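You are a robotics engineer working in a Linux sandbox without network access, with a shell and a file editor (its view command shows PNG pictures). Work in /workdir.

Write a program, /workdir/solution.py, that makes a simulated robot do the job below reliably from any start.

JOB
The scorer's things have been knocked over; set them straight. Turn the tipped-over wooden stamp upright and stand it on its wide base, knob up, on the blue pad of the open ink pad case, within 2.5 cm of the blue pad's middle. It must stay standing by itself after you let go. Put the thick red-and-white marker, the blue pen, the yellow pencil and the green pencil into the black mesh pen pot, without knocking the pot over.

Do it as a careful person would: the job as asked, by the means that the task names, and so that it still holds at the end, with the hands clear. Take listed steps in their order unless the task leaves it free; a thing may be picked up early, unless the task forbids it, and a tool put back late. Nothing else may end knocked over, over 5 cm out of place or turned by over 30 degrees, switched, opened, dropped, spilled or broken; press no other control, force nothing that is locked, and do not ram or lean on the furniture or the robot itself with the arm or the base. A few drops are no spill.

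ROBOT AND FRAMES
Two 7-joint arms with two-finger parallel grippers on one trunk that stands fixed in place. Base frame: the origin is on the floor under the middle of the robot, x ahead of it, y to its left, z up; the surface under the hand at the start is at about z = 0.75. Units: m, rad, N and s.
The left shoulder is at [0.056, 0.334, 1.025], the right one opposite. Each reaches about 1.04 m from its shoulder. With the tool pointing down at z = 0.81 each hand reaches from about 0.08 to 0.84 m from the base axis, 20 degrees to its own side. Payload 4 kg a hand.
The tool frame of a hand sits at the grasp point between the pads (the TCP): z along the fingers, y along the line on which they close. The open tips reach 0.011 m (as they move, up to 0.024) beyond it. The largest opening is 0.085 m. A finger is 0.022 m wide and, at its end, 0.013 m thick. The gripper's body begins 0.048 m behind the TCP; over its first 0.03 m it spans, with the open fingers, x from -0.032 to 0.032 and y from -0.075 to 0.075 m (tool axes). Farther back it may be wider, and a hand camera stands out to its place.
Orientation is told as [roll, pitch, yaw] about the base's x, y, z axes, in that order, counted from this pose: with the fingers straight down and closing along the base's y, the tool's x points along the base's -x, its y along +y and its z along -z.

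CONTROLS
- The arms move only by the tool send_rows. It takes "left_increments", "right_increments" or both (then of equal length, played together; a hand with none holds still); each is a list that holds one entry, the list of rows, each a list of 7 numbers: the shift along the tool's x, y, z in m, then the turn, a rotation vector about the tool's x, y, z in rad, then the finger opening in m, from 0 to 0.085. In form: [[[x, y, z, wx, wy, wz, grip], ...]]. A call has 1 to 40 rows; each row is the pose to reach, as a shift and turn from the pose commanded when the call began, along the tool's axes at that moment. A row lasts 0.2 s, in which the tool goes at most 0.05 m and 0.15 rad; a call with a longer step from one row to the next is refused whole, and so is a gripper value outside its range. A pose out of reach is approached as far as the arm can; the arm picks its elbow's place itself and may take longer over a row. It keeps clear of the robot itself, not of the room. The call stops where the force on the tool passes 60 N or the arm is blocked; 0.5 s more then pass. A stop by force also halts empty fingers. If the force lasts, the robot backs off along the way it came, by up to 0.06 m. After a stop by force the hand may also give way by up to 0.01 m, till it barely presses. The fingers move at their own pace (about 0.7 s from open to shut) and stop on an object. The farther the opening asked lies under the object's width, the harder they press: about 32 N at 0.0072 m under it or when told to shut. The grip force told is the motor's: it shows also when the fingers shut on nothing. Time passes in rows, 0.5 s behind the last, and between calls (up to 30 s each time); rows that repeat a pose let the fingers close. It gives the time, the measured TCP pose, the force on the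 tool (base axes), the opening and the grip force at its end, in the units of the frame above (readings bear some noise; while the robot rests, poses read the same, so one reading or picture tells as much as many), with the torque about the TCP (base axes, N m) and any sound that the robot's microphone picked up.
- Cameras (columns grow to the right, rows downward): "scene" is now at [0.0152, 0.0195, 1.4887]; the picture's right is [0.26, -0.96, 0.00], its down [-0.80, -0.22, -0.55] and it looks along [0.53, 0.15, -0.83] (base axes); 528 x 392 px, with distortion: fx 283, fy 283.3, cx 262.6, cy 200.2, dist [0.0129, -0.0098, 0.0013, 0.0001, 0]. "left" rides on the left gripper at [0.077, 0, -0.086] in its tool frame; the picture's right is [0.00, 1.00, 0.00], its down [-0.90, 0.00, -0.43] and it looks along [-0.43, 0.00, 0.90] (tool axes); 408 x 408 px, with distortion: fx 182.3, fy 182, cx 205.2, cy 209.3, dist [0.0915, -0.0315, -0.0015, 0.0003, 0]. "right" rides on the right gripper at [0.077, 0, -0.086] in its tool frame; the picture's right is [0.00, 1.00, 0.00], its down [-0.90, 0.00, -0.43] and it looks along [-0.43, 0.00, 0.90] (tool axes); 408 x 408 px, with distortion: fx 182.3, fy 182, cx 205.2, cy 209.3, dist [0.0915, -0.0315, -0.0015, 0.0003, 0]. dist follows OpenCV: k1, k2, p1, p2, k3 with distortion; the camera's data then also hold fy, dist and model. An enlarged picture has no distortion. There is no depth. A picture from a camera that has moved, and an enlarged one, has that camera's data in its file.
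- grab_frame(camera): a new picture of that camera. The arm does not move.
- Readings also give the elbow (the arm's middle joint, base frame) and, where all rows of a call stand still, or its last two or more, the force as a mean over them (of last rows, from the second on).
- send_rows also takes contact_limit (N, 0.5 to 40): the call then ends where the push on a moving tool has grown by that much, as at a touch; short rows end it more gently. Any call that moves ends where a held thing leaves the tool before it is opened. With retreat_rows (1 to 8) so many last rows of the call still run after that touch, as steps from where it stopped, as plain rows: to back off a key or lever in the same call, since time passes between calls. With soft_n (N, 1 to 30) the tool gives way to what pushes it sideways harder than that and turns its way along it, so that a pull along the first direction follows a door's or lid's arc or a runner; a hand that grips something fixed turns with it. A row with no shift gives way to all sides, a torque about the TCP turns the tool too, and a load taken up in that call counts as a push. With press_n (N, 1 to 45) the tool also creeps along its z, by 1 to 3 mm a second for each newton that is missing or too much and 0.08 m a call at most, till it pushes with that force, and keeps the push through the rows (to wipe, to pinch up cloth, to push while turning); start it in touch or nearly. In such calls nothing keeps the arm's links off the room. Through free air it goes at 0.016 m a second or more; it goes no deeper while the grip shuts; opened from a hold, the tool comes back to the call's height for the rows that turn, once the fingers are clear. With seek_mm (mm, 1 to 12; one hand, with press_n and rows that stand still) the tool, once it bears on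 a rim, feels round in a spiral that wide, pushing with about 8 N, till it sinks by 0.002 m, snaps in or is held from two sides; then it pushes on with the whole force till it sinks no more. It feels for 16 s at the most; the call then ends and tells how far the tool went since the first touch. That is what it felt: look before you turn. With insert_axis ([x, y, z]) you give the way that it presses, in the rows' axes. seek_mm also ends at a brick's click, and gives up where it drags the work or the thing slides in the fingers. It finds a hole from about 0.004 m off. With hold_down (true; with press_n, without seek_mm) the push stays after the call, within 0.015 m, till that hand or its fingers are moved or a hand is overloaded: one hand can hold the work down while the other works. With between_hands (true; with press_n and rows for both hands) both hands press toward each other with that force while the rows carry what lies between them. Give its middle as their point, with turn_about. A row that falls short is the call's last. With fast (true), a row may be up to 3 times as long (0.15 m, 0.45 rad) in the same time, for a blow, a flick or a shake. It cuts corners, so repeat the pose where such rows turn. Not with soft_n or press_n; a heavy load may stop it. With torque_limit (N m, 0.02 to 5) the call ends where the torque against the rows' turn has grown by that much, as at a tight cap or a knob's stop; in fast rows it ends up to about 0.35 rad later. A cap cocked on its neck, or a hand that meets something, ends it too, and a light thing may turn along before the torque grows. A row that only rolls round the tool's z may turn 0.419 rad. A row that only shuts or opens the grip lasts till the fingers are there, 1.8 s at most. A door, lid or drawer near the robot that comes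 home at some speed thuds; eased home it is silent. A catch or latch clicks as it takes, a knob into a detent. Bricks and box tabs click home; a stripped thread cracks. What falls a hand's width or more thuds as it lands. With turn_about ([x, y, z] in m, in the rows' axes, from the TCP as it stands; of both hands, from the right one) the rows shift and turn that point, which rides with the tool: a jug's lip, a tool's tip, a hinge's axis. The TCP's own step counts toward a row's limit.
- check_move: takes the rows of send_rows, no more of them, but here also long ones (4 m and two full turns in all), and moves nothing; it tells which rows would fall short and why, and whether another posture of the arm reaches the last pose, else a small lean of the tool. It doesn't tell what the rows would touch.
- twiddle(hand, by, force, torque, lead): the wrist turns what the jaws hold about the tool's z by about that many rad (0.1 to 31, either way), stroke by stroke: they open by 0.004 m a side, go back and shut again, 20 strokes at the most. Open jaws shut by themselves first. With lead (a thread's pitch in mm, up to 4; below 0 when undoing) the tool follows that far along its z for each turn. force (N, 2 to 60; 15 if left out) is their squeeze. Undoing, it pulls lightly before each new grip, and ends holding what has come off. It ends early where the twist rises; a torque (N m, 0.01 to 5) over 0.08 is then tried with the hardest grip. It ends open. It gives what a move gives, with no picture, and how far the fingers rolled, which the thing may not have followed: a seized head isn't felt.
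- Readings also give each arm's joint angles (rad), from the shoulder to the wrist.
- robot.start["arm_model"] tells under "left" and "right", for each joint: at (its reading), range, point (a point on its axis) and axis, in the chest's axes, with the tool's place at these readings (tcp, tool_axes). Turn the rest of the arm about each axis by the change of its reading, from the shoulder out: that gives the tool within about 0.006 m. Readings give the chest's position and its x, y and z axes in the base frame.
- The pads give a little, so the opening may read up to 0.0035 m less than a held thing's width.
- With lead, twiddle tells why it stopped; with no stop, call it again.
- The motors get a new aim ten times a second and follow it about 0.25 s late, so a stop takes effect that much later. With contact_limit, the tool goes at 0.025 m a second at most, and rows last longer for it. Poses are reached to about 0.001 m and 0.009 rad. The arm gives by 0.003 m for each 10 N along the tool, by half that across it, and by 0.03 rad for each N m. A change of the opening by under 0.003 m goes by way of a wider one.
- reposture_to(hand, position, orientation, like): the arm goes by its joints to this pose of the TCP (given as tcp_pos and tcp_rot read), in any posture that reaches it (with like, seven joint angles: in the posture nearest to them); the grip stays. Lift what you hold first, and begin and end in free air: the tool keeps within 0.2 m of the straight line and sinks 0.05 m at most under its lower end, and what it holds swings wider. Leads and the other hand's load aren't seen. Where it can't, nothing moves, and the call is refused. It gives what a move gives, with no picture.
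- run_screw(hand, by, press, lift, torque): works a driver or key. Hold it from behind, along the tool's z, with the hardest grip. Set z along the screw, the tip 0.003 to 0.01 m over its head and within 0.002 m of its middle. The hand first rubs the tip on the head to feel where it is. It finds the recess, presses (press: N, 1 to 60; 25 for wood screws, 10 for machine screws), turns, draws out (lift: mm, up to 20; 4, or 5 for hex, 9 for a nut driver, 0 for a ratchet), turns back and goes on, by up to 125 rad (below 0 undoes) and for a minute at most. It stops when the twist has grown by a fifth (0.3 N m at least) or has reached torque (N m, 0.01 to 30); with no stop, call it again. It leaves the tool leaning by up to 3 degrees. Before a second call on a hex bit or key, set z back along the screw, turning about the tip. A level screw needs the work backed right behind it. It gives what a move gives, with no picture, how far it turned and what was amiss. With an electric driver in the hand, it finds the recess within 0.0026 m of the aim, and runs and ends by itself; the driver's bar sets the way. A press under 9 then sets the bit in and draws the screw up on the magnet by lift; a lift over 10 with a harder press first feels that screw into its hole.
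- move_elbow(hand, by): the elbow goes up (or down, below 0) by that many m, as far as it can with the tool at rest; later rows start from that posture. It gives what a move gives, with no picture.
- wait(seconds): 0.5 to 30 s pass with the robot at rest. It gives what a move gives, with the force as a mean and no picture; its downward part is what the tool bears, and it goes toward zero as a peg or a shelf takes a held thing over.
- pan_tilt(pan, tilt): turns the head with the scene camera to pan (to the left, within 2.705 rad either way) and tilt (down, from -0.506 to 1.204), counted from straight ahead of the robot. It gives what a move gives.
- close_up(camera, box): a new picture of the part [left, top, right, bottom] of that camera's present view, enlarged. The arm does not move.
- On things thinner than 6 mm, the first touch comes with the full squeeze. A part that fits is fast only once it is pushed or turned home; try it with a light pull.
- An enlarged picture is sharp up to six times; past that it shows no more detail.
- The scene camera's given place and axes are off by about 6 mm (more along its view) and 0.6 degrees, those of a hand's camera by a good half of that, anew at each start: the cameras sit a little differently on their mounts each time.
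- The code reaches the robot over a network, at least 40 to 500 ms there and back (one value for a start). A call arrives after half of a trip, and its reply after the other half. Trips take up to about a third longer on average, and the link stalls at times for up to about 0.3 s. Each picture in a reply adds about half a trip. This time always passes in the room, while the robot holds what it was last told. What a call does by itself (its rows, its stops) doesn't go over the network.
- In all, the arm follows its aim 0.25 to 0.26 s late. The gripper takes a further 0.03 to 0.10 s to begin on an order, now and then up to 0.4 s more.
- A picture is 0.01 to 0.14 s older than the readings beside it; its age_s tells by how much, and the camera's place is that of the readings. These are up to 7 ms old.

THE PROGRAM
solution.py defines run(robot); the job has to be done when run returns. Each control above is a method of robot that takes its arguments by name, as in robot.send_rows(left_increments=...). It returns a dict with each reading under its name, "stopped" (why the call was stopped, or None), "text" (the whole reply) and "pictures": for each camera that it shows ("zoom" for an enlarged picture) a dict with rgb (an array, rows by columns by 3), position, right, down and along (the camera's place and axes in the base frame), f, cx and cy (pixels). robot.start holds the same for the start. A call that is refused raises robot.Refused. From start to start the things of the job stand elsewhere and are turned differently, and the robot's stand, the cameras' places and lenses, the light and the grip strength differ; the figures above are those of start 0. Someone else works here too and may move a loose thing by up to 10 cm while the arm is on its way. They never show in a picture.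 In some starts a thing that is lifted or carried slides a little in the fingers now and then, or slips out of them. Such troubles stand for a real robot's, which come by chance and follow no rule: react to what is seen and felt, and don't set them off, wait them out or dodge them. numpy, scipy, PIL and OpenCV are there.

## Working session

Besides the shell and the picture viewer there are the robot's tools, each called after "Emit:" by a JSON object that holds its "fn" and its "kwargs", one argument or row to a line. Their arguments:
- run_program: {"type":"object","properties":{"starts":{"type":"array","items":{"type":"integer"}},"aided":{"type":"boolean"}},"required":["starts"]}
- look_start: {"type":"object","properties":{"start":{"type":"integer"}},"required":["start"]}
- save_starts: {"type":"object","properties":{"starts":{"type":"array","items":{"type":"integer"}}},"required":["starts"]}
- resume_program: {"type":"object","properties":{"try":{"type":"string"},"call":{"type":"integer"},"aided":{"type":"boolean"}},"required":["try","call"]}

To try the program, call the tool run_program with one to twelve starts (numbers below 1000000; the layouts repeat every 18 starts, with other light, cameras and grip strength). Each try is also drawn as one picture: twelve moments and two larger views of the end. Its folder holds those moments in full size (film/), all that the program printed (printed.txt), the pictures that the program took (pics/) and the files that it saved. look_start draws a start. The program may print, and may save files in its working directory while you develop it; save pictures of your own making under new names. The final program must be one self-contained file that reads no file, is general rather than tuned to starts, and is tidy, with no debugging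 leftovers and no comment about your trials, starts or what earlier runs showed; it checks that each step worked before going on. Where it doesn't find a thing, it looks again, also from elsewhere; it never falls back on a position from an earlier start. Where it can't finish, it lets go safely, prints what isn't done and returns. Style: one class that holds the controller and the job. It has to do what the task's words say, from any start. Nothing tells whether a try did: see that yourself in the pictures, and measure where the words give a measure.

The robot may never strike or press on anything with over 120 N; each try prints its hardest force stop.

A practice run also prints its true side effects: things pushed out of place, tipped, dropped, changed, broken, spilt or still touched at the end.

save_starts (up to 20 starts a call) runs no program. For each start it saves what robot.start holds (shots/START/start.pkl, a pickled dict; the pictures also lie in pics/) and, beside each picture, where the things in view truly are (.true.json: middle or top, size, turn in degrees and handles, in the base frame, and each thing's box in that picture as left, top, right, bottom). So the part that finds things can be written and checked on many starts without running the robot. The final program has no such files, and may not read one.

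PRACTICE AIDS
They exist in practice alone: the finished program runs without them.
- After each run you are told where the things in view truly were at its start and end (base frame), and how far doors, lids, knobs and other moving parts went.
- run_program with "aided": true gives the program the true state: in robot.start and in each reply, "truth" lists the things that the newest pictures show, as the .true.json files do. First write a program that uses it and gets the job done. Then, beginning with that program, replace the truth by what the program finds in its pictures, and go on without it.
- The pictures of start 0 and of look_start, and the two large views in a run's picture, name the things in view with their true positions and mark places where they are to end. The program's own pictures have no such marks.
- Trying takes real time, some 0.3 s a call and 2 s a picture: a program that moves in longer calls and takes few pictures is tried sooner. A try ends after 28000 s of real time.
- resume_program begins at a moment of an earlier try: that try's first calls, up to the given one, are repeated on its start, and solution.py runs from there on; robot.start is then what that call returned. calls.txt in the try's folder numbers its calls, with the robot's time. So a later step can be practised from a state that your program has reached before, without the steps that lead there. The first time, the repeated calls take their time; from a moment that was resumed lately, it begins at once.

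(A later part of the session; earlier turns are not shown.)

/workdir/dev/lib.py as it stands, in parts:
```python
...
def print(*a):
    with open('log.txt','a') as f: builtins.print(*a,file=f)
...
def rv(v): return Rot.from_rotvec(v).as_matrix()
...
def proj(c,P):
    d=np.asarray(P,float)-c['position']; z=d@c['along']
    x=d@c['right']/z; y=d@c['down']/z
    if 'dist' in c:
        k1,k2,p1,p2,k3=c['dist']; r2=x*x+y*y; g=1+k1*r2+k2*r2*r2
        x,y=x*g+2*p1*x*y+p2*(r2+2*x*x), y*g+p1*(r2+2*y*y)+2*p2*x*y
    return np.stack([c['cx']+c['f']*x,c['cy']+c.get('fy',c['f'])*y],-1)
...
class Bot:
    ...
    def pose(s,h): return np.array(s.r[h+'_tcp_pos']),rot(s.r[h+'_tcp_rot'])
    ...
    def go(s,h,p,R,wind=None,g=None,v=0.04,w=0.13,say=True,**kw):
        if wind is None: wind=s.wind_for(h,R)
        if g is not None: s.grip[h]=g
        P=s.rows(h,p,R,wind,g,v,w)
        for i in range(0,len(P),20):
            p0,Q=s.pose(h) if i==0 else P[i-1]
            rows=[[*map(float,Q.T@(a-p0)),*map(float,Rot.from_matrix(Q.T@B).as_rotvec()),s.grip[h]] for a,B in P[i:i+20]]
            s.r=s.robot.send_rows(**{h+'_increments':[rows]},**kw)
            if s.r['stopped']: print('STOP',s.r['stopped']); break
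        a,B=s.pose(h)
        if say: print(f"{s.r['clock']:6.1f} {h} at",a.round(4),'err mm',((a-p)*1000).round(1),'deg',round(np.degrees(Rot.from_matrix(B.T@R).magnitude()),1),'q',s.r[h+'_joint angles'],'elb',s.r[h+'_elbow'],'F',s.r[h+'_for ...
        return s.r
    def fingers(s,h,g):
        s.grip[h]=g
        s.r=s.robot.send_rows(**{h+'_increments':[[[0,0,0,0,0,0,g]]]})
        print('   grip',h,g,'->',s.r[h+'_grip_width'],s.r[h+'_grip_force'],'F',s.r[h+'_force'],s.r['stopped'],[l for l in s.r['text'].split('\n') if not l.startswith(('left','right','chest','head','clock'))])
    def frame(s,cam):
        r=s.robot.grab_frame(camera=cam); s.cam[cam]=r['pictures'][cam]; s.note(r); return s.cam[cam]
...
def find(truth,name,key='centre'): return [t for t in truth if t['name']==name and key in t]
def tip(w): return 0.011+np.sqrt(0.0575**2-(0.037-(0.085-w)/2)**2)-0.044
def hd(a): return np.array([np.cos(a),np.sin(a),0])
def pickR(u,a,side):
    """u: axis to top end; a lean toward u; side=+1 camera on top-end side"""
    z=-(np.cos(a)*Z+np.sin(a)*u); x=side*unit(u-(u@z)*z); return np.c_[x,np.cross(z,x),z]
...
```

View /workdir/dev/m.png

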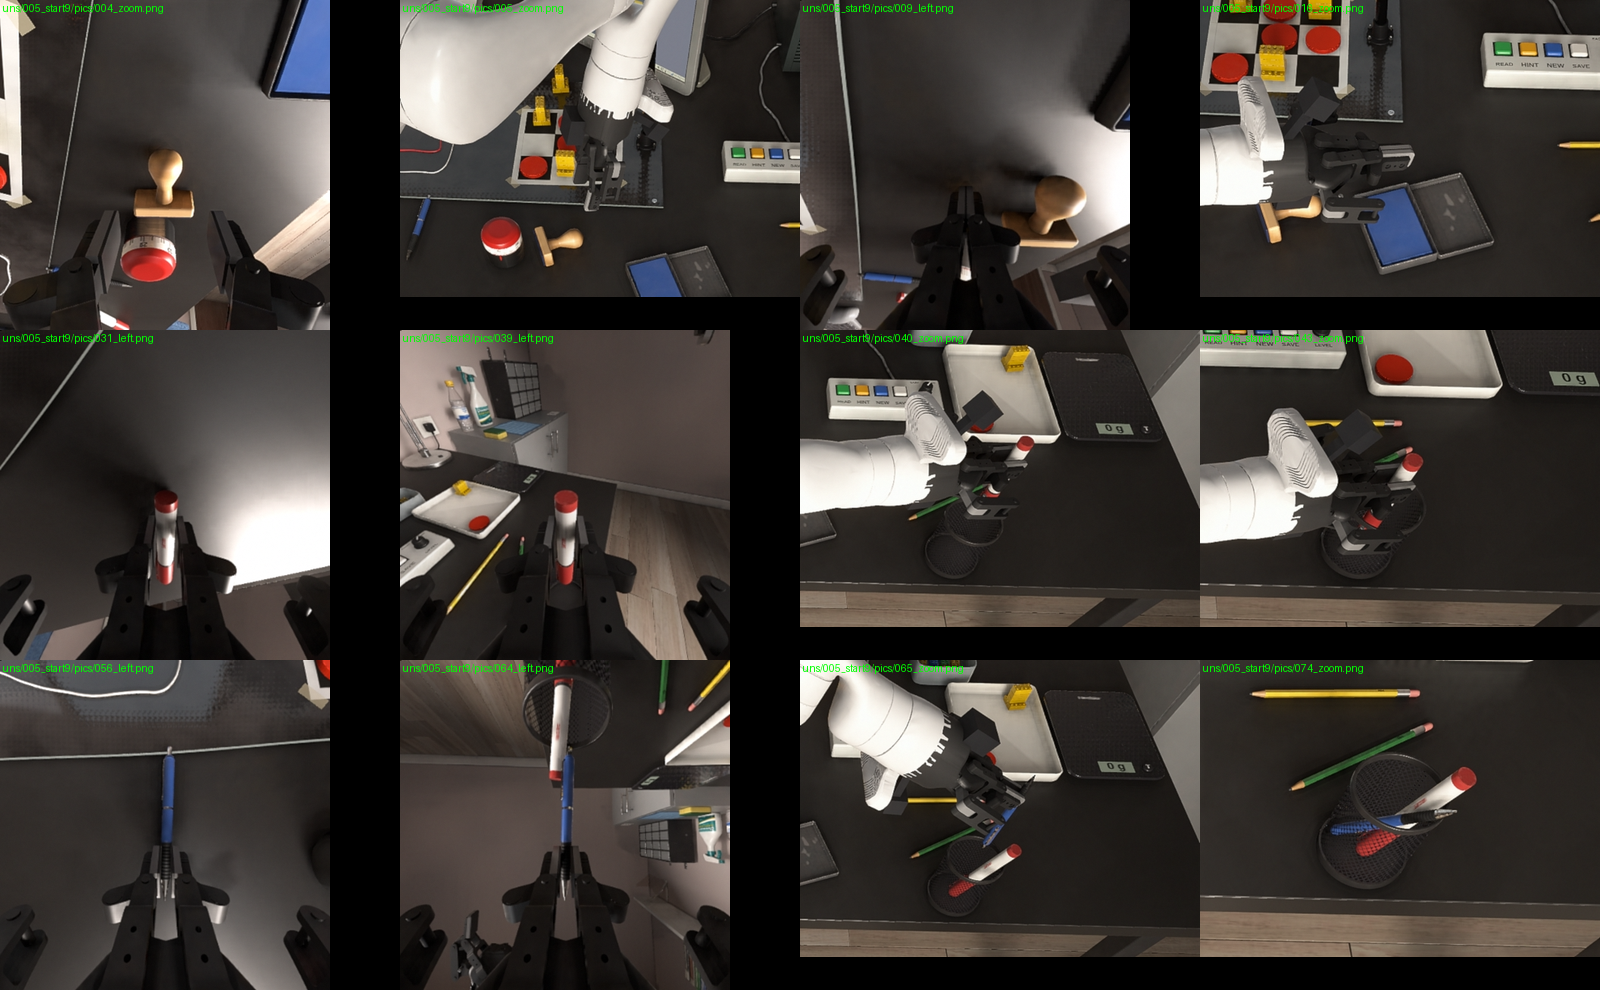

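```bash
cd /workdir; cat > solution.py <<'E'
import sys; sys.path.insert(0,'/workdir/dev')
from lib import *
rad=np.radians
def run(robot):
    b=Bot(robot); T=robot.start['truth']
    def tr(name,near,cam):
        b.frame(cam); L=find(b.last_truth,name)
        L.sort(key=lambda t:np.linalg.norm(np.array(t['centre'])-near))
        return L[0] if L else None
    def inhand(hand,name,tag):
        p,R=b.pose(hand); t=tr(name,p,hand)
        if t is None: print('  ',tag,'not seen',b.r[hand+'_grip_width']); return
        print('  ',tag,round(b.r['clock'],1),'in hand',(R.T@(t['centre']-p)*1000).round(0),'yaw',t['yaw'],'tilt',t['tilt'],'z',t['foot_top_z'],'w',b.r[hand+'_grip_width'],b.r[hand+'_grip_force'],b.r['stopped'],[l for l in b.r['text'].split('\n') if not l.startswith(('left','right','chest','head','clock'))])
    pot=np.array(find(T,'pen pot')[0]['centre'])
    jobs=[(t,'left',0.135,0.009) for t in find(T,'marker pen')]+[(t,'left',0.142,0.005) for t in find(T,'pen')]
    P=find(T,'pencil'); P.sort(key=lambda t:-np.linalg.norm(t['centre']-pot)); jobs+=[(P[0],'right',0.172,0.004)]
    for t,hand,L,r in jobs:
      name=t['name']; a=rad(40)
      for attempt in range(2):
        c=np.array(t['centre']); u=hd(rad(t['yaw']))
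        if u@(c-[0.05,0.33 if hand=='left' else -0.33,0])>0: u=-u
        R=pickR(u,a,-1); g=c+u*0.03; g[2]=0.75+r
        d=tip(0.03)-(r-0.011*np.sin(a))/np.cos(a); p=g-R[:,2]*d
        b.go(hand,p+[0,0,0.15],R,g=0.03,say=False)
        moved=False
        for h in (0.1,0.06,0.03,0.012):
            b.go(hand,p+[0,0,h],R,say=False,v=0.02); t2=tr(name,c,hand)
            if t2 and np.linalg.norm(t2['centre']-c)>0.004: print('MOVED',name,h,t,t2); t=t2; moved=True; break
        if moved:
            b.go(hand,p+[0,0,0.15],R,say=False); continue
        b.go(hand,p-[0,0,0.004],R,v=0.002,contact_limit=3,say=False); print(name,'touch at',((b.pose(hand)[0]-p)*1000).round(1),b.r[hand+'_force'])
        q=b.pose(hand)[0]+[0,0,0.0005]
        b.fingers(hand,0.0); inhand(hand,name,'shut')
        b.go(hand,q+[0,0,0.05],R,v=0.02,say=False); inhand(hand,name,'up5')
        b.go(hand,q+[0,0,0.2],R,v=0.03,say=False); inhand(hand,name,'up20')
        R2=rv(np.cross(u,Z)*np.pi/2)@R
        b.go(hand,q+[0,0,0.24],R2,wind=0,say=False); inhand(hand,name,'upright')
        for k in range(2):
            b.go(hand,[0.5,0.25 if hand=='left' else -0.3,1.02],R2,wind=0,v=0.03,say=False); inhand(hand,name,'carry')
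            b.go(hand,q+[0,0,0.24],R2,wind=0,v=0.03,say=False); inhand(hand,name,'back')
        b.go(hand,q+[0,0,0.2],R,wind=0,say=False); inhand(hand,name,'level')
        b.go(hand,q+[0,0,0.006],R,say=False,v=0.03); b.fingers(hand,0.03)
        b.go(hand,q+[0,0,0.25],R,say=False)
        break
      if name=='pen': b.go(hand,[0.45,0.5,1.1],R,say=False)
E
sed -i "s/if s.r\['stopped'\]: print('STOP',s.r\['stopped'\]); break/if s.r['stopped']: print('   STOP',s.r['stopped'][:150]); break/" dev/lib.py
```

```text
(no output)
```

Emit:
{"fn": "run_program", "kwargs": {
  "starts": [2,3,4,11,14,16],
  "aided": true
}}

```text
start 2: the program ran to its end; ended at 141 s after 95 calls; force stops 0; side effects: none; picture: runs/006_start2/film.png
truly, at the start (base frame, m): rubber stamp middle [0.6, 0.218, 0.769], turned 29.0 degrees; ink pad top [0.641, 0.123, 0.766], turned 24.0 degrees; marker pen middle [0.54, 0.689, 0.759], turned 130.0 degrees; pen pot middle [0.533, -0.095, 0.799], turned 71.0 degrees; pen middle [0.604, 0.492, 0.755], turned 10.0 degrees; pencil middle [0.622, -0.26, 0.754], turned 34.0 degrees; pencil middle [0.432, -0.18, 0.754], turned -96.0 degrees; dial middle [0.585, 0.3, 0.798], turned to 0.0 degrees (shut 0.0, open 355.0); kitchen timer middle [0.585, 0.3, 0.767], turned -90.0 degrees; ink pad middle [0.626, 0.156, 0.76], turned 24.0 degrees
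truly, at the end (base frame, m): rubber stamp middle [0.6, 0.218, 0.769], turned 29.0 degrees; ink pad top [0.641, 0.123, 0.766], turned 24.0 degrees; marker pen middle [0.533, 0.69, 0.76], turned 131.0 degrees; pen pot middle [0.533, -0.095, 0.799], turned 71.0 degrees; pen middle [0.605, 0.49, 0.756], turned 10.0 degrees; pencil middle [0.621, -0.257, 0.754], turned 34.0 degrees; pencil middle [0.432, -0.18, 0.754], turned -96.0 degrees; level dial middle [0.797, -0.24, 0.788], turned to 0.0 degrees (shut 0.0, open 70.0); disc middle [0.755, -0.34, 0.757], turned -70.0 degrees; save key middle [0.799, -0.196, 0.781], slid to -0.0 (shut 0.0, open 0.002); new key middle [0.799, -0.162, 0.781], slid to -0.0 (shut 0.0, open 0.002); key box middle [0.795, -0.17, 0.765], turned -90.0 degrees; hint key middle [0.799, -0.128, 0.781], slid to -0.0 (shut 0.0, open 0.002); piece tray middle [0.825, -0.385, 0.761], turned -90.0 degrees; read key middle [0.799, -0.094, 0.782], slid to -0.0 (shut 0.0, open 0.002); dial middle [0.585, 0.3, 0.798], turned to 0.0 degrees (shut 0.0, open 355.0)
truly, parts that move: dial turns from 0 (shut) to 355 (open) degrees: 0 at the start, 0 to 0 on the way, 0 at the end; level dial turns from 0 (shut) to 70 (open) degrees: 0 at the start, 0 to 0 on the way, 0 at the end; save key slides from 0 (shut) to 2 (open) mm: -0 at the start, -0 to -0 on the way, -0 at the end; new key slides from 0 (shut) to 2 (open) mm: -0 at the start, -0 to -0 on the way, -0 at the end; hint key slides from 0 (shut) to 2 (open) mm: -0 at the start, -0 to -0 on the way, -0 at the end; read key slides from 0 (shut) to 2 (open) mm: -0 at the start, -0 to -0 on the way, -0 at the end

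start 3: the program ran to its end; ended at 125 s after 95 calls; force stops 0; side effects: none; picture: runs/006_start3/film.png
truly, at the start (base frame, m): rubber stamp middle [0.651, 0.214, 0.766], turned 22.0 degrees; ink pad top [0.692, 0.112, 0.764], turned 83.0 degrees; marker pen middle [0.518, 0.589, 0.759], turned -45.0 degrees; pen pot middle [0.7, -0.073, 0.799], turned -5.0 degrees; pen middle [0.635, 0.694, 0.755], turned 122.0 degrees; pencil middle [0.627, -0.246, 0.754], turned -57.0 degrees; pencil middle [0.532, -0.115, 0.754], turned -73.0 degrees; dial middle [0.635, 0.301, 0.798], turned to 0.0 degrees (shut 0.0, open 355.0)
truly, at the end (base frame, m): rubber stamp middle [0.651, 0.214, 0.766], turned 22.0 degrees; ink pad top [0.692, 0.112, 0.764], turned 83.0 degrees; marker pen middle [0.514, 0.588, 0.759], turned -45.0 degrees; pen pot middle [0.7, -0.073, 0.799], turned -5.0 degrees; pen middle [0.637, 0.699, 0.755], turned 123.0 degrees; pencil middle [0.626, -0.245, 0.754], turned -58.0 degrees; pencil middle [0.532, -0.115, 0.754], turned -73.0 degrees; level dial middle [0.847, -0.24, 0.788], turned to 0.0 degrees (shut 0.0, open 70.0); save key middle [0.849, -0.196, 0.781], slid to -0.0 (shut 0.0, open 0.002); new key middle [0.849, -0.162, 0.781], slid to -0.0 (shut 0.0, open 0.002); hint key middle [0.849, -0.128, 0.781], slid to -0.0 (shut 0.0, open 0.002); key box middle [0.845, -0.17, 0.765], turned -90.0 degrees; disc middle [0.805, -0.34, 0.757], turned -70.0 degrees; read key middle [0.849, -0.094, 0.782], slid to -0.0 (shut 0.0, open 0.002); dial middle [0.635, 0.301, 0.798], turned to 0.0 degrees (shut 0.0, open 355.0); piece tray middle [0.875, -0.385, 0.761], turned -90.0 degrees
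truly, parts that move: dial turns from 0 (shut) to 355 (open) degrees: 0 at the start, 0 to 0 on the way, 0 at the end; hint key slides from 0 (shut) to 2 (open) mm: -0 at the start, -0 to -0 on the way, -0 at the end; new key slides from 0 (shut) to 2 (open) mm: -0 at the start, -0 to -0 on the way, -0 at the end; read key slides from 0 (shut) to 2 (open) mm: -0 at the start, -0 to -0 on the way, -0 at the end; save key slides from 0 (shut) to 2 (open) mm: -0 at the start, -0 to -0 on the way, -0 at the end; level dial turns from 0 (shut) to 70 (open) degrees: 0 at the start, 0 to 0 on the way, 0 at the end

start 4: the program ran to its end; ended at 123 s after 95 calls; force stops 0; side effects: none; picture: runs/006_start4/film.png
truly, at the start (base frame, m): rubber stamp middle [0.65, 0.16, 0.766], turned 20.0 degrees; ink pad top [0.695, 0.038, 0.766], turned 62.0 degrees; marker pen middle [0.646, 0.624, 0.759], turned -15.0 degrees; pen pot middle [0.556, -0.147, 0.799], turned -136.0 degrees; pen middle [0.626, 0.387, 0.755], turned -17.0 degrees; pencil middle [0.73, -0.194, 0.754], turned -84.0 degrees; pencil middle [0.559, -0.321, 0.754], turned 175.0 degrees; dial middle [0.635, 0.251, 0.798], turned to 0.0 degrees (shut 0.0, open 355.0); kitchen timer middle [0.635, 0.251, 0.767], turned -91.0 degrees
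truly, at the end (base frame, m): rubber stamp middle [0.65, 0.16, 0.766], turned 20.0 degrees; ink pad top [0.695, 0.038, 0.766], turned 62.0 degrees; marker pen middle [0.647, 0.623, 0.759], turned -15.0 degrees; pen pot middle [0.556, -0.147, 0.799], turned -136.0 degrees; pen middle [0.625, 0.385, 0.755], turned -17.0 degrees; pencil middle [0.729, -0.193, 0.754], turned -84.0 degrees; pencil middle [0.559, -0.321, 0.754], turned 175.0 degrees; level dial middle [0.847, -0.29, 0.788], turned to 0.0 degrees (shut 0.0, open 70.0); save key middle [0.849, -0.246, 0.781], slid to -0.0 (shut 0.0, open 0.002); new key middle [0.849, -0.212, 0.781], slid to -0.0 (shut 0.0, open 0.002); hint key middle [0.849, -0.178, 0.781], slid to -0.0 (shut 0.0, open 0.002); key box middle [0.845, -0.22, 0.765], turned -90.0 degrees; read key middle [0.849, -0.144, 0.782], slid to -0.0 (shut 0.0, open 0.002); disc middle [0.805, -0.39, 0.757], turned -70.0 degrees; camera lead middle [1.009, -0.126, 1.079]; piece tray middle [0.875, -0.435, 0.761], turned -90.0 degrees
truly, parts that move: dial turns from 0 (shut) to 355 (open) degrees: 0 at the start, 0 to 0 on the way, 0 at the end; camera shutter slides from 0 (shut) to 22 (open) mm: 22 at the start, 22 to 22 on the way, 22 at the end; level dial turns from 0 (shut) to 70 (open) degrees: 0 at the start, 0 to 0 on the way, 0 at the end; save key slides from 0 (shut) to 2 (open) mm: -0 at the start, -0 to -0 on the way, -0 at the end; new key slides from 0 (shut) to 2 (open) mm: -0 at the start, -0 to -0 on the way, -0 at the end; hint key slides from 0 (shut) to 2 (open) mm: -0 at the start, -0 to -0 on the way, -0 at the end; read key slides from 0 (shut) to 2 (open) mm: -0 at the start, -0 to -0 on the way, -0 at the end

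start 11: the program ran to its end; ended at 163 s after 99 calls; force stops 0; side effects: none; picture: runs/006_start11/film.png
truly, at the start (base frame, m): rubber stamp middle [0.586, 0.151, 0.789], turned 14.0 degrees; ink pad top [0.624, 0.018, 0.764], turned 5.0 degrees; marker pen middle [0.468, 0.432, 0.759], turned -5.0 degrees; pen pot middle [0.653, -0.216, 0.799], turned -131.0 degrees; pen middle [0.65, 0.51, 0.755], turned 148.0 degrees; pencil middle [0.657, -0.42, 0.754], turned 81.0 degrees; pencil middle [0.577, -0.372, 0.754], turned -58.0 degrees; dial middle [0.585, 0.2, 0.798], turned to 0.0 degrees (shut 0.0, open 355.0); kitchen timer middle [0.585, 0.2, 0.767], turned -90.0 degrees; camera shutter middle [0.823, 0.091, 1.225], slid to 0.022 (shut 0.0, open 0.022); ink pad middle [0.621, 0.054, 0.758], turned 5.0 degrees
truly, at the end (base frame, m): rubber stamp middle [0.586, 0.151, 0.789], turned 14.0 degrees; ink pad top [0.624, 0.018, 0.764], turned 5.0 degrees; marker pen middle [0.468, 0.432, 0.759], turned -5.0 degrees; pen pot middle [0.653, -0.216, 0.799], turned -131.0 degrees; pen middle [0.641, 0.52, 0.755], turned 146.0 degrees; pencil middle [0.656, -0.422, 0.754], turned 81.0 degrees; pencil middle [0.577, -0.372, 0.754], turned -58.0 degrees; disc middle [0.755, -0.44, 0.757], turned -70.0 degrees; level dial middle [0.797, -0.34, 0.788], turned to 0.0 degrees (shut 0.0, open 70.0); piece tray middle [0.825, -0.485, 0.761], turned -90.0 degrees; save key middle [0.799, -0.296, 0.781], slid to -0.0 (shut 0.0, open 0.002); new key middle [0.799, -0.262, 0.781], slid to -0.0 (shut 0.0, open 0.002); spare block's top brick middle [0.905, -0.53, 0.788], turned -82.0 degrees; key box middle [0.795, -0.27, 0.765], turned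 -90.0 degrees; spare block's middle brick middle [0.905, -0.53, 0.778], turned -82.0 degrees; lower brick middle [0.905, -0.53, 0.768], turned -82.0 degrees
truly, parts that move: dial turns from 0 (shut) to 355 (open) degrees: 0 at the start, 0 to 0 on the way, 0 at the end; camera shutter slides from 0 (shut) to 22 (open) mm: 22 at the start, 22 to 22 on the way, 22 at the end; level dial turns from 0 (shut) to 70 (open) degrees: 0 at the start, 0 to 0 on the way, 0 at the end; save key slides from 0 (shut) to 2 (open) mm: -0 at the start, -0 to -0 on the way, -0 at the end; new key slides from 0 (shut) to 2 (open) mm: -0 at the start, -0 to -0 on the way, -0 at the end; kitchen scale tare button slides from 0 (shut) to 2 (open) mm: -0 at the start, -0 to -0 on the way, -0 at the end; hint key slides from 0 (shut) to 2 (open) mm: -0 at the start, -0 to -0 on the way, -0 at the end; read key slides from 0 (shut) to 2 (open) mm: -0 at the start, -0 to -0 on the way, -0 at the end

start 14: the program ran to its end; ended at 134 s after 98 calls; force stops 0; side effects: none; picture: runs/006_start14/film.png
truly, at the start (base frame, m): rubber stamp middle [0.599, 0.22, 0.766], turned 29.0 degrees; ink pad top [0.559, 0.073, 0.764], turned -8.0 degrees; marker pen middle [0.484, 0.489, 0.759], turned 14.0 degrees; pen pot middle [0.688, -0.183, 0.799], turned 154.0 degrees; pen middle [0.461, 0.609, 0.755], turned 100.0 degrees; pencil middle [0.55, -0.137, 0.754], turned 105.0 degrees; pencil middle [0.554, -0.289, 0.754], turned 163.0 degrees; dial middle [0.585, 0.301, 0.798], turned to 0.0 degrees (shut 0.0, open 355.0); kitchen timer middle [0.585, 0.301, 0.767], turned -89.0 degrees; camera shutter middle [0.823, 0.191, 1.225], slid to 0.022 (shut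 0.0, open 0.022)
truly, at the end (base frame, m): rubber stamp middle [0.599, 0.22, 0.766], turned 29.0 degrees; ink pad top [0.559, 0.073, 0.764], turned -8.0 degrees; marker pen middle [0.484, 0.489, 0.759], turned 14.0 degrees; pen pot middle [0.688, -0.183, 0.799], turned 154.0 degrees; pen middle [0.462, 0.609, 0.755], turned 100.0 degrees; pencil middle [0.55, -0.137, 0.754], turned 105.0 degrees; pencil middle [0.554, -0.287, 0.754], turned 163.0 degrees; disc middle [0.755, -0.34, 0.757], turned -70.0 degrees; level dial middle [0.797, -0.24, 0.788], turned to 0.0 degrees (shut 0.0, open 70.0); dial middle [0.585, 0.301, 0.798], turned to 0.0 degrees (shut 0.0, open 355.0); save key middle [0.799, -0.196, 0.781], slid to -0.0 (shut 0.0, open 0.002); new key middle [0.799, -0.162, 0.781], slid to -0.0 (shut 0.0, open 0.002); key box middle [0.795, -0.17, 0.765], turned -90.0 degrees; hint key middle [0.799, -0.128, 0.781], slid to -0.0 (shut 0.0, open 0.002); kitchen timer middle [0.585, 0.301, 0.767], turned -89.0 degrees; read key middle [0.799, -0.094, 0.782], slid to -0.0 (shut 0.0, open 0.002)
truly, parts that move: dial turns from 0 (shut) to 355 (open) degrees: 0 at the start, 0 to 0 on the way, 0 at the end; camera shutter slides from 0 (shut) to 22 (open) mm: 22 at the start, 22 to 22 on the way, 22 at the end; level dial turns from 0 (shut) to 70 (open) degrees: 0 at the start, 0 to 0 on the way, 0 at the end; new key slides from 0 (shut) to 2 (open) mm: -0 at the start, -0 to -0 on the way, -0 at the end; hint key slides from 0 (shut) to 2 (open) mm: -0 at the start, -0 to -0 on the way, -0 at the end; read key slides from 0 (shut) to 2 (open) mm: -0 at the start, -0 to -0 on the way, -0 at the end; save key slides from 0 (shut) to 2 (open) mm: -0 at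 the start, -0 to -0 on the way, -0 at the end

start 16: the program ran to its end; ended at 110 s after 104 calls; force stops 0; side effects: none; picture: runs/006_start16/film.png
truly, at the start (base frame, m): rubber stamp middle [0.65, 0.16, 0.766], turned 20.0 degrees; ink pad top [0.599, 0.006, 0.764], turned 161.0 degrees; marker pen middle [0.691, 0.608, 0.759], turned -36.0 degrees; pen pot middle [0.677, -0.182, 0.799], turned 172.0 degrees; pen middle [0.525, 0.585, 0.755], turned -93.0 degrees; pencil middle [0.623, -0.349, 0.754], turned -71.0 degrees; pencil middle [0.519, -0.311, 0.754], turned -50.0 degrees; dial middle [0.635, 0.251, 0.798], turned to 0.0 degrees (shut 0.0, open 355.0); kitchen timer middle [0.635, 0.251, 0.767], turned -91.0 degrees; ink pad middle [0.587, -0.028, 0.758], turned 161.0 degrees
truly, at the end (base frame, m): rubber stamp middle [0.65, 0.16, 0.766], turned 20.0 degrees; ink pad top [0.599, 0.006, 0.764], turned 161.0 degrees; marker pen middle [0.687, 0.601, 0.758], turned -37.0 degrees; pen pot middle [0.677, -0.182, 0.799], turned 172.0 degrees; pen middle [0.5, 0.538, 0.755], turned -84.0 degrees; pencil middle [0.623, -0.349, 0.754], turned -71.0 degrees; pencil middle [0.518, -0.312, 0.754], turned -50.0 degrees; ink pad middle [0.587, -0.028, 0.758], turned 161.0 degrees; dial middle [0.635, 0.251, 0.798], turned to 0.0 degrees (shut 0.0, open 355.0); level dial middle [0.847, -0.29, 0.788], turned to 0.0 degrees (shut 0.0, open 70.0); disc middle [0.805, -0.39, 0.757], turned -70.0 degrees; save key middle [0.849, -0.246, 0.781], slid to -0.0 (shut 0.0, open 0.002); new key middle [0.849, -0.212, 0.781], slid to -0.0 (shut 0.0, open 0.002); key box middle [0.845, -0.22, 0.765], turned -90.0 degrees;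 hint key middle [0.849, -0.178, 0.781], slid to -0.0 (shut 0.0, open 0.002); kitchen timer middle [0.635, 0.251, 0.767], turned -91.0 degrees
truly, parts that move: dial turns from 0 (shut) to 355 (open) degrees: 0 at the start, 0 to 0 on the way, 0 at the end; camera shutter slides from 0 (shut) to 22 (open) mm: 22 at the start, 22 to 22 on the way, 22 at the end; new key slides from 0 (shut) to 2 (open) mm: -0 at the start, -0 to -0 on the way, -0 at the end; level dial turns from 0 (shut) to 70 (open) degrees: 0 at the start, 0 to 0 on the way, 0 at the end; save key slides from 0 (shut) to 2 (open) mm: -0 at the start, -0 to -0 on the way, -0 at the end; hint key slides from 0 (shut) to 2 (open) mm: -0 at the start, -0 to -0 on the way, -0 at the end; read key slides from 0 (shut) to 2 (open) mm: -0 at the start, -0 to -0 on the way, -0 at the end
```

```bash
cd /workdir; python3 - <<'E'
import re
for s in (2,3,4,11,14,16):
    print('==',s); last=None
    for l in open(f'runs/006_start{s}/log.txt'):
        l=l.rstrip()
        if 'in hand' in l:
            m=re.search(r'(\w+) ([\d.]+) in hand \[(.*?)\] yaw (\S+) tilt (\S+).* w (\S+) (\S+) (.*)',l)
            v=[float(x) for x in m[3].split()]
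            if m[1] in('shut','upright','level') or max(abs(a-b) for a,b in zip(v,last))>1.5 or m[8]!='None []': print('  ',m[1],[int(x) for x in v],'t',m[5],m[6],m[8] if m[8]!='None []' else '',end=';')
            last=v
        elif 'grip' in l: continue
        elif 'STOP' in l: print('\n',l[:70],end='')
        else: print('\n',l[:330],end='')
    print()
E
```

```text
== 2

    STOP stopped in row 8 (left hand): the force on the tool changed by
 marker pen touch at [-0.5  0.4 -0.2] [-0.5, -0.1, 0.7]   shut [23, 0, 41] t 1 0.0201 ;   up5 [-13, -1, 76] t 18 0.0001 ;
    STOP stopped in row 1 (left hand): the held thing left the tool; th   up20 [-13, 0, 76] t 18 0.0001 stopped in row 1 (left hand): the held thing left the tool; the commanded pose is now the measured one ['stopped in row 1 (left hand): the held thing left the tool; the commanded pose is now the measured one'];   upright [221, -2, 134] t 18 0.0001 ;   carry [63, -216, 322] t 18 0.0001 ;   back [221, -3, 138] t 18 0.0001 ;   carry [67, -210, 320] t 18 0.0001 ;   back [225, 0, 133] t 18 0.0001 ;   level [-112, -2, 189] t 18 0.0001 ;
    STOP stopped in row 9 (left hand): the force on the tool changed by
 pen touch at [-0.2 -0.3 -0.1] [-0.4, -1.0, 0.3]   shut [23, 0, 46] t 0 0.0119 ;   upright [21, 0, 47] t 70 0.0099 ;   level [20, 1, 49] t 36 0.0097 ;
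    STOP stopped in row 9 (right hand): the force on the tool changed b
 pencil touch at [-0.7  0.5 -0.2] [-0.7, -0.2, 0.3]   shut [23, 0, 48] t 1 0.0076 ;   upright [22, 0, 48] t 69 0.0076 ;   level [23, 0, 48] t 3 0.0072 ;
== 3

 marker pen touch at [-3.  -2.1 -0.2] [-0.1, -0.7, 2.4]   shut [24, 2, 42] t 2 0.017 ;   upright [25, 1, 42] t 90 0.017 ;   carry [23, 2, 42] t 89 0.017 ;   level [24, 1, 42] t 2 0.017 ;
    STOP stopped in row 9 (left hand): the force on the tool changed by
 pen touch at [-2.1  1.2 -0.3] [-0.8, 0.9, 1.0]   shut [24, -2, 47] t 1 0.0093 ;   upright [24, -2, 46] t 90 0.0093 ;   level [23, -1, 46] t 21 0.0093 ;
    STOP stopped in row 8 (right hand): the force on the tool changed b
 pencil touch at [-0.5 -0.3 -0.2] [0.0, 0.1, 0.2]   shut [22, 0, 47] t 1 0.0077 ;   upright [23, 0, 47] t 90 0.0077 ;   back [23, 0, 46] t 90 0.0077 ;   level [23, 0, 48] t 1 0.0077 ;
== 4

    STOP stopped in row 9 (left hand): the force on the tool changed by
 marker pen touch at [-1.   0.9 -0.2] [0.4, -0.2, 0.8]   shut [23, 1, 41] t 0 0.0168 ;   upright [24, 1, 42] t 55 0.0168 ;   level [23, 1, 42] t 0 0.0168 ;
    STOP stopped in row 9 (left hand): the force on the tool changed by
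 pen touch at [-0.6 -0.6  0.1] [-0.1, 0.3, 0.4]   shut [23, 0, 46] t 2 0.012 ;   upright [23, 0, 47] t 68 0.012 ;   carry [24, 1, 45] t 69 0.012 ;   back [23, 0, 47] t 68 0.012 ;   carry [23, 0, 45] t 69 0.012 ;   level [23, 0, 46] t 4 0.012 ;
    STOP stopped in row 9 (right hand): the force on the tool changed b
 pencil touch at [ 0.3 -0.3 -0.3] [-0.6, 0.5, 0.8]   shut [23, 0, 48] t 2 0.0075 ;   upright [22, 0, 47] t 52 0.0075 ;   level [22, -1, 48] t 3 0.0073 ;
== 11

 marker pen touch at [ 8.2  7.2 81. ] [-0.1, 0.9, -0.3]   shut [-32, 6, 99] t 0 0.0001 ;   up5 [-67, 8, 137] t 0 0.0001 ;   up20 [-163, 8, 253] t 0 0.0001 ;   upright [213, 6, 253] t 0 0.0001 ;   carry [212, 1, 251] t 0 0.0001 ;   carry [210, -5, 251] t 0 0.0001 ;   back [210, -2, 249] t 0 0.0001 ;   level [-163, 7, 252] t 0 0.0001 ;
    STOP stopped in row 9 (left hand): the force on the tool changed by
 pen touch at [-1.4 -0.2 -0.1] [0.7, -0.9, 0.2]   shut [24, -1, 47] t 0 0.0094 ;   up5 [-18, -4, 76] t 18 0.0018 ;
    STOP stopped in row 1 (left hand): the held thing left the tool; th   up20 [-20, -3, 76] t 18 0.0 stopped in row 1 (left hand): the held thing left the tool; the commanded pose is now the measured one ['stopped in row 1 (left hand): the held thing left the tool; the commanded pose is now the measured one'];   upright [137, -5, 170] t 18 0.0 ;   carry [160, -159, 180] t 18 0.0 ;   back [163, -151, 178] t 18 0.0 ;   carry [164, -169, 181] t 18 0.0 ;   back [167, -158, 178] t 18 0.0 ;   level [-113, -3, 194] t 18 0.0 ;
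    STOP stopped in row 9 (right hand): the force on the tool changed b
 pencil touch at [ 0.4 -0.4  0.1] [0.5, 0.1, 0.0]   shut [23, 0, 47] t 1 0.0077 ;   upright [23, 0, 47] t 90 0.0077 ;   back [23, -1, 46] t 90 0.0071 ;   level [22, 1, 48] t 3 0.0071 ;
== 14

 marker pen touch at [ 7.9  4.9 75.3] [-0.4, 1.0, 0.4]   shut [-29, 2, 94] t 0 0.0 ;   up5 [-65, 3, 131] t 0 0.0 ;   up20 [-161, 2, 246] t 0 0.0 ;   upright [185, 3, 268] t 0 0.0 ;   carry [189, -15, 261] t 0 0.0 ;   carry [188, -24, 261] t 0 0.0 ;   level [-162, 4, 246] t 0 0.0 ;
    STOP stopped in row 8 (left hand): the force on the tool changed by
 pen touch at [ 0.   0.7 -0.1] [0.2, -0.2, 0.4]   shut [22, 1, 45] t 2 0.0118 ;   upright [23, 0, 46] t 90 0.0118 ;   level [23, 0, 46] t 7 0.0118 ;
    STOP stopped in row 8 (right hand): the force on the tool changed b
 pencil touch at [-0.1  1.5 -0.4] [-0.6, 0.0, 1.6]   shut [23, 0, 47] t 1 0.0075 ;   upright [23, 0, 48] t 78 0.0066 ;   level [22, 0, 49] t 20 0.0065 ;
== 16

    STOP stopped in row 8 (left hand): the force on the tool changed by
 marker pen touch at [ 0.9 -0.2 -0.2] [0.1, 0.4, 0.2]   shut [23, 1, 41] t 1 0.0168 ;   upright [22, 1, 40] t 44 0.0168 ;   level [23, 1, 42] t 1 0.0168 ;
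    STOP stopped in row 7 (left hand): the held thing left the tool; th
 MOVED pen 0.03 {'name': 'pen', 'centre': [0.525, 0.585, 0.755], 'size': [0.142, 0.012, 0.01], 'yaw': -93.0, 'tilt': 0, 'foot_top_z': [0.75, 0.76]} {'name': 'pen', 'centre': [0.52, 0.531, 0.755], 'size': [0.142, 0.012, 0.01], 'yaw': -93.0, 'tilt': 0, 'foot_top_z': [0.75, 0.76]}
    STOP stopped in row 8 (left hand): the force on the tool changed by
 pen touch at [-0.4 -2.4 -0.1] [-0.8, -0.7, 1.4]   shut [25, -1, 47] t 1 0.0093 ;   up20 [-93, 0, 198] t 9 0.0008 None ['heard: thud'];
    STOP stopped in row 3 (left hand): the held thing left the tool; th   upright [-81, -3, 213] t 54 0.0 stopped in row 3 (left hand): the held thing left the tool; the commanded pose is now the measured one ['stopped in row 3 (left hand): the held thing left the tool; the commanded pose is now the measured one'];   carry [392, -5, -49] t 54 0.0 ;   back [233, -5, 124] t 54 0.0 ;   carry [392, 0, -52] t 54 0.0 ;   back [234, -6, 125] t 54 0.0 ;   level [-101, -10, 207] t 54 0.0 ;
    STOP stopped in row 9 (right hand): the force on the tool changed b
 pencil touch at [-0.7 -0.1  0.1] [0.7, -0.3, 1.1]   shut [23, 0, 48] t 1 0.0078 ;   upright [23, 0, 48] t 89 0.0078 ;   level [23, 0, 48] t 2 0.0071 ;
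```

```bash
cd /workdir; sed -i 's/a=rad(40)/a=rad(0)/; s/R2=rv(np.cross(u,Z)\*np.pi\/2)@R/R2=rv(np.cross(u,Z)*0.5)@R/' solution.py
cat > dev/slips.py <<'E'
import re,sys
for f in sys.argv[1:]:
    print('==',f); last=None; lost=False
    for l in open(f+'/log.txt'):
        l=l.rstrip()
        if 'in hand' in l:
            m=re.search(r'(\w+) ([\d.]+) in hand \[(.*?)\] yaw (\S+) tilt (\S+).* w (\S+) (\S+) (.*)',l)
            v=[float(x) for x in m[3].split()]
            if m[1]=='shut': lost=False
            if not lost and (m[1] in('shut','level') or max(abs(a-b) for a,b in zip(v,last))>1.5 or m[8]!='None []'): print('  ',m[1],[int(x) for x in v],'t',m[5],m[6],m[8][:30] if m[8]!='None []' else '',end=';')
            if float(m[6])<0.003: lost=True
            last=v
        elif 'grip' in l or 'STOP' in l: continue
        else: print('\n',l[:40],end='')
    print()
E
```

```text
(no output)
```

Emit:
{"fn": "run_program", "kwargs": {
  "starts": [2,11,16],
  "aided": true
}}

```text
start 2: the program ran to its end; ended at 136 s after 94 calls; force stops 0; side effects: pen pot marker4 on the floor; picture: runs/007_start2/film.png
truly, at the start (base frame, m): rubber stamp middle [0.6, 0.218, 0.769], turned 29.0 degrees; ink pad top [0.641, 0.123, 0.766], turned 24.0 degrees; marker pen middle [0.54, 0.689, 0.759], turned 130.0 degrees; pen pot middle [0.533, -0.095, 0.799], turned 71.0 degrees; pen middle [0.604, 0.492, 0.755], turned 10.0 degrees; pencil middle [0.622, -0.26, 0.754], turned 34.0 degrees; pencil middle [0.432, -0.18, 0.754], turned -96.0 degrees; dial middle [0.585, 0.3, 0.798], turned to 0.0 degrees (shut 0.0, open 355.0); kitchen timer middle [0.585, 0.3, 0.767], turned -90.0 degrees; ink pad middle [0.626, 0.156, 0.76],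 turned 24.0 degrees
truly, at the end (base frame, m): rubber stamp middle [0.6, 0.218, 0.769], turned 29.0 degrees; ink pad top [0.641, 0.123, 0.766], turned 24.0 degrees; marker pen middle [-0.213, 1.014, 0.01], turned -34.0 degrees; pen pot middle [0.533, -0.095, 0.799], turned 71.0 degrees; pen middle [0.604, 0.49, 0.755], turned 10.0 degrees; pencil middle [0.623, -0.259, 0.754], turned 34.0 degrees; pencil middle [0.432, -0.18, 0.754], turned -96.0 degrees; level dial middle [0.797, -0.24, 0.788], turned to 0.0 degrees (shut 0.0, open 70.0); disc middle [0.755, -0.34, 0.757], turned -70.0 degrees; save key middle [0.799, -0.196, 0.781], slid to -0.0 (shut 0.0, open 0.002); new key middle [0.799, -0.162, 0.781], slid to -0.0 (shut 0.0, open 0.002); key box middle [0.795, -0.17, 0.765], turned -90.0 degrees; hint key middle [0.799, -0.128, 0.781], slid to -0.0 (shut 0.0, open 0.002); read key middle [0.799, -0.094, 0.782], slid to -0.0 (shut 0.0, open 0.002); piece tray middle [0.825, -0.385, 0.761], turned -90.0 degrees; dial middle [0.585, 0.3, 0.798], turned to 0.0 degrees (shut 0.0, open 355.0)
truly, parts that move: dial turns from 0 (shut) to 355 (open) degrees: 0 at the start, 0 to 0 on the way, 0 at the end; level dial turns from 0 (shut) to 70 (open) degrees: 0 at the start, 0 to 0 on the way, 0 at the end; save key slides from 0 (shut) to 2 (open) mm: -0 at the start, -0 to -0 on the way, -0 at the end; new key slides from 0 (shut) to 2 (open) mm: -0 at the start, -0 to -0 on the way, -0 at the end; hint key slides from 0 (shut) to 2 (open) mm: -0 at the start, -0 to -0 on the way, -0 at the end; read key slides from 0 (shut) to 2 (open) mm: -0 at the start, -0 to -0 on the way, -0 at the end

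start 11: the program ran to its end; ended at 144 s after 95 calls; force stops 0; side effects: none; picture: runs/007_start11/film.png
truly, at the start (base frame, m): rubber stamp middle [0.586, 0.151, 0.789], turned 14.0 degrees; ink pad top [0.624, 0.018, 0.764], turned 5.0 degrees; marker pen middle [0.468, 0.432, 0.759], turned -5.0 degrees; pen pot middle [0.653, -0.216, 0.799], turned -131.0 degrees; pen middle [0.65, 0.51, 0.755], turned 148.0 degrees; pencil middle [0.657, -0.42, 0.754], turned 81.0 degrees; pencil middle [0.577, -0.372, 0.754], turned -58.0 degrees; dial middle [0.585, 0.2, 0.798], turned to 0.0 degrees (shut 0.0, open 355.0); kitchen timer middle [0.585, 0.2, 0.767], turned -90.0 degrees; camera shutter middle [0.823, 0.091, 1.225], slid to 0.022 (shut 0.0, open 0.022); ink pad middle [0.621, 0.054, 0.758], turned 5.0 degrees
truly, at the end (base frame, m): rubber stamp middle [0.586, 0.151, 0.789], turned 14.0 degrees; ink pad top [0.624, 0.018, 0.764], turned 5.0 degrees; marker pen middle [0.468, 0.43, 0.759], turned -5.0 degrees; pen pot middle [0.653, -0.216, 0.799], turned -131.0 degrees; pen middle [0.685, 0.217, 0.755], turned -87.0 degrees; pencil middle [0.656, -0.42, 0.754], turned 81.0 degrees; pencil middle [0.577, -0.372, 0.754], turned -58.0 degrees; disc middle [0.755, -0.44, 0.757], turned -70.0 degrees; level dial middle [0.797, -0.34, 0.788], turned to 0.0 degrees (shut 0.0, open 70.0); piece tray middle [0.825, -0.485, 0.761], turned -90.0 degrees; save key middle [0.799, -0.296, 0.781], slid to -0.0 (shut 0.0, open 0.002); new key middle [0.799, -0.262, 0.781], slid to -0.0 (shut 0.0, open 0.002); key box middle [0.795, -0.27, 0.765], turned -90.0 degrees; spare block's top brick middle [0.905, -0.53, 0.788], turned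 -82.0 degrees; spare block's middle brick middle [0.905, -0.53, 0.778], turned -82.0 degrees; lower brick middle [0.905, -0.53, 0.768], turned -82.0 degrees
truly, parts that move: dial turns from 0 (shut) to 355 (open) degrees: 0 at the start, 0 to 0 on the way, -0 at the end; camera shutter slides from 0 (shut) to 22 (open) mm: 22 at the start, 22 to 22 on the way, 22 at the end; level dial turns from 0 (shut) to 70 (open) degrees: 0 at the start, 0 to 0 on the way, 0 at the end; save key slides from 0 (shut) to 2 (open) mm: -0 at the start, -0 to -0 on the way, -0 at the end; new key slides from 0 (shut) to 2 (open) mm: -0 at the start, -0 to -0 on the way, -0 at the end; hint key slides from 0 (shut) to 2 (open) mm: -0 at the start, -0 to -0 on the way, -0 at the end; kitchen scale tare button slides from 0 (shut) to 2 (open) mm: -0 at the start, -0 to -0 on the way, -0 at the end

start 16: the program ran to its end; ended at 102 s after 95 calls; force stops 0; side effects: none; picture: runs/007_start16/film.png
truly, at the start (base frame, m): rubber stamp middle [0.65, 0.16, 0.766], turned 20.0 degrees; ink pad top [0.599, 0.006, 0.764], turned 161.0 degrees; marker pen middle [0.691, 0.608, 0.759], turned -36.0 degrees; pen pot middle [0.677, -0.182, 0.799], turned 172.0 degrees; pen middle [0.525, 0.585, 0.755], turned -93.0 degrees; pencil middle [0.623, -0.349, 0.754], turned -71.0 degrees; pencil middle [0.519, -0.311, 0.754], turned -50.0 degrees; dial middle [0.635, 0.251, 0.798], turned to 0.0 degrees (shut 0.0, open 355.0); kitchen timer middle [0.635, 0.251, 0.767], turned -91.0 degrees; ink pad middle [0.587, -0.028, 0.758], turned 161.0 degrees
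truly, at the end (base frame, m): rubber stamp middle [0.65, 0.16, 0.766], turned 20.0 degrees; ink pad top [0.599, 0.006, 0.764], turned 161.0 degrees; marker pen middle [0.693, 0.603, 0.759], turned -36.0 degrees; pen pot middle [0.677, -0.182, 0.799], turned 172.0 degrees; pen middle [0.52, 0.591, 0.754], turned -92.0 degrees; pencil middle [0.623, -0.349, 0.754], turned -71.0 degrees; pencil middle [0.52, -0.31, 0.754], turned -50.0 degrees; ink pad middle [0.587, -0.028, 0.758], turned 161.0 degrees; disc middle [0.805, -0.39, 0.757], turned -70.0 degrees; level dial middle [0.847, -0.29, 0.788], turned to 0.0 degrees (shut 0.0, open 70.0); dial middle [0.635, 0.251, 0.798], turned to 0.0 degrees (shut 0.0, open 355.0); new key middle [0.849, -0.212, 0.781], slid to -0.0 (shut 0.0, open 0.002); key box middle [0.845, -0.22, 0.765], turned -90.0 degrees; hint key middle [0.849, -0.178, 0.781], slid to -0.0 (shut 0.0, open 0.002)
truly, parts that move: dial turns from 0 (shut) to 355 (open) degrees: 0 at the start, 0 to 0 on the way, 0 at the end; camera shutter slides from 0 (shut) to 22 (open) mm: 22 at the start, 22 to 22 on the way, 22 at the end; level dial turns from 0 (shut) to 70 (open) degrees: 0 at the start, 0 to 0 on the way, 0 at the end; save key slides from 0 (shut) to 2 (open) mm: -0 at the start, -0 to -0 on the way, -0 at the end; new key slides from 0 (shut) to 2 (open) mm: -0 at the start, -0 to -0 on the way, -0 at the end; hint key slides from 0 (shut) to 2 (open) mm: -0 at the start, -0 to -0 on the way, -0 at the end; read key slides from 0 (shut) to 2 (open) mm: -0 at the start, -0 to -0 on the way, -0 at the end
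```

```bash
cd /workdir; python3 dev/slips.py runs/007_*
```

```text
== runs/007_start11

 marker pen touch at [-0.1 -0.1 -0.3] [-0   shut [30, 2, 15] t 1 0.0169 ;   up5 [29, 2, 17] t 2 0.0165 ;   carry [30, 2, 19] t 34 0.0165 ;   level [30, 2, 21] t 7 0.0165 ;
 pen touch at [-1.4 -1.1 -0.1] [0.2, 0.5,   shut [30, -1, 19] t 1 0.0096 ;   carry [281, -69, 151] t 162 0.0002 None ['heard: thud'];
 pencil touch at [ 0.4 -0.5 -0.1] [-0.5,    shut [30, 0, 20] t 2 0.0077 ;   level [30, -1, 20] t 18 0.0068 ;
== runs/007_start16

 marker pen touch at [-0.8  0.7 -0.3] [0.   shut [30, 1, 15] t 1 0.0163 ;   carry [31, 1, 17] t 31 0.0163 ;   level [31, 1, 16] t 2 0.0163 ;
 pen touch at [ 0.6  0.6 -0.1] [-0.2, 0.0   shut [29, -1, 19] t 1 0.0103 ;   up5 [36, 0, 67] t 0 0.0 ;
 pencil touch at [ 0.3 -1.4 -0. ] [-0.7,    shut [29, 0, 20] t 0 0.0077 ;   level [29, -1, 21] t 0 0.0077 ;
== runs/007_start2

 marker pen touch at [-0.8  0.7 -0.2] [-0   shut [31, 0, 15] t 0 0.02 ;   carry [-293, 203, 1314] t 126 0.0003 stopped in row 11 (left hand):;
 pen touch at [-0.4 -0.4 -0.2] [0.0, 0.1,   shut [30, 0, 19] t 1 0.0117 ;   level [30, 1, 19] t 2 0.0117 ;
 pencil touch at [ 0.2 -0.1 -0.3] [0.0, -   shut [30, -1, 20] t 1 0.0074 ;   carry [30, 0, 22] t 35 0.0068 ;   back [30, 0, 20] t 34 0.0068 ;   level [29, 0, 20] t 19 0.0068 ;
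```

```bash
cd /workdir; cat > dev/strips.py <<'E'
import sys; sys.path.insert(0,'dev')
import pickle, numpy as np, cv2
from lib import proj,hd,find,Z
from PIL import Image
rows=[]
for i in range(18):
    D=pickle.load(open(f'data/a{i}.pkl','rb')); T=D['truth']; row=[]
    for t in find(T,'marker pen')+find(T,'pen')+find(T,'pencil'):
        c=np.array(t['centre']); u=hd(np.radians(t['yaw'])); v=np.cross(Z,u)
        k=min(('L0','L1','R0','R1'),key=lambda k:np.abs(proj(D[k],c)-204).max())
        a,b=np.meshgrid(np.arange(-100,100,.5)/1000,np.arange(-14,14,.5)/1000)
        uv=proj(D[k],c+a[...,None]*u+b[...,None]*v).astype(np.float32)
        im=cv2.remap(D[k]['rgb'],uv[...,0],uv[...,1],cv2.INTER_CUBIC); im[0,::20]=255; im[28,::20]=(0,255,0); im[:3,200]=(255,0,0)
        row.append(im)
    rows.append(np.hstack(row))
Image.fromarray(np.vstack(rows)).save('dev/m.png')
E
python3 dev/strips.py
```

```text
(no output)
```

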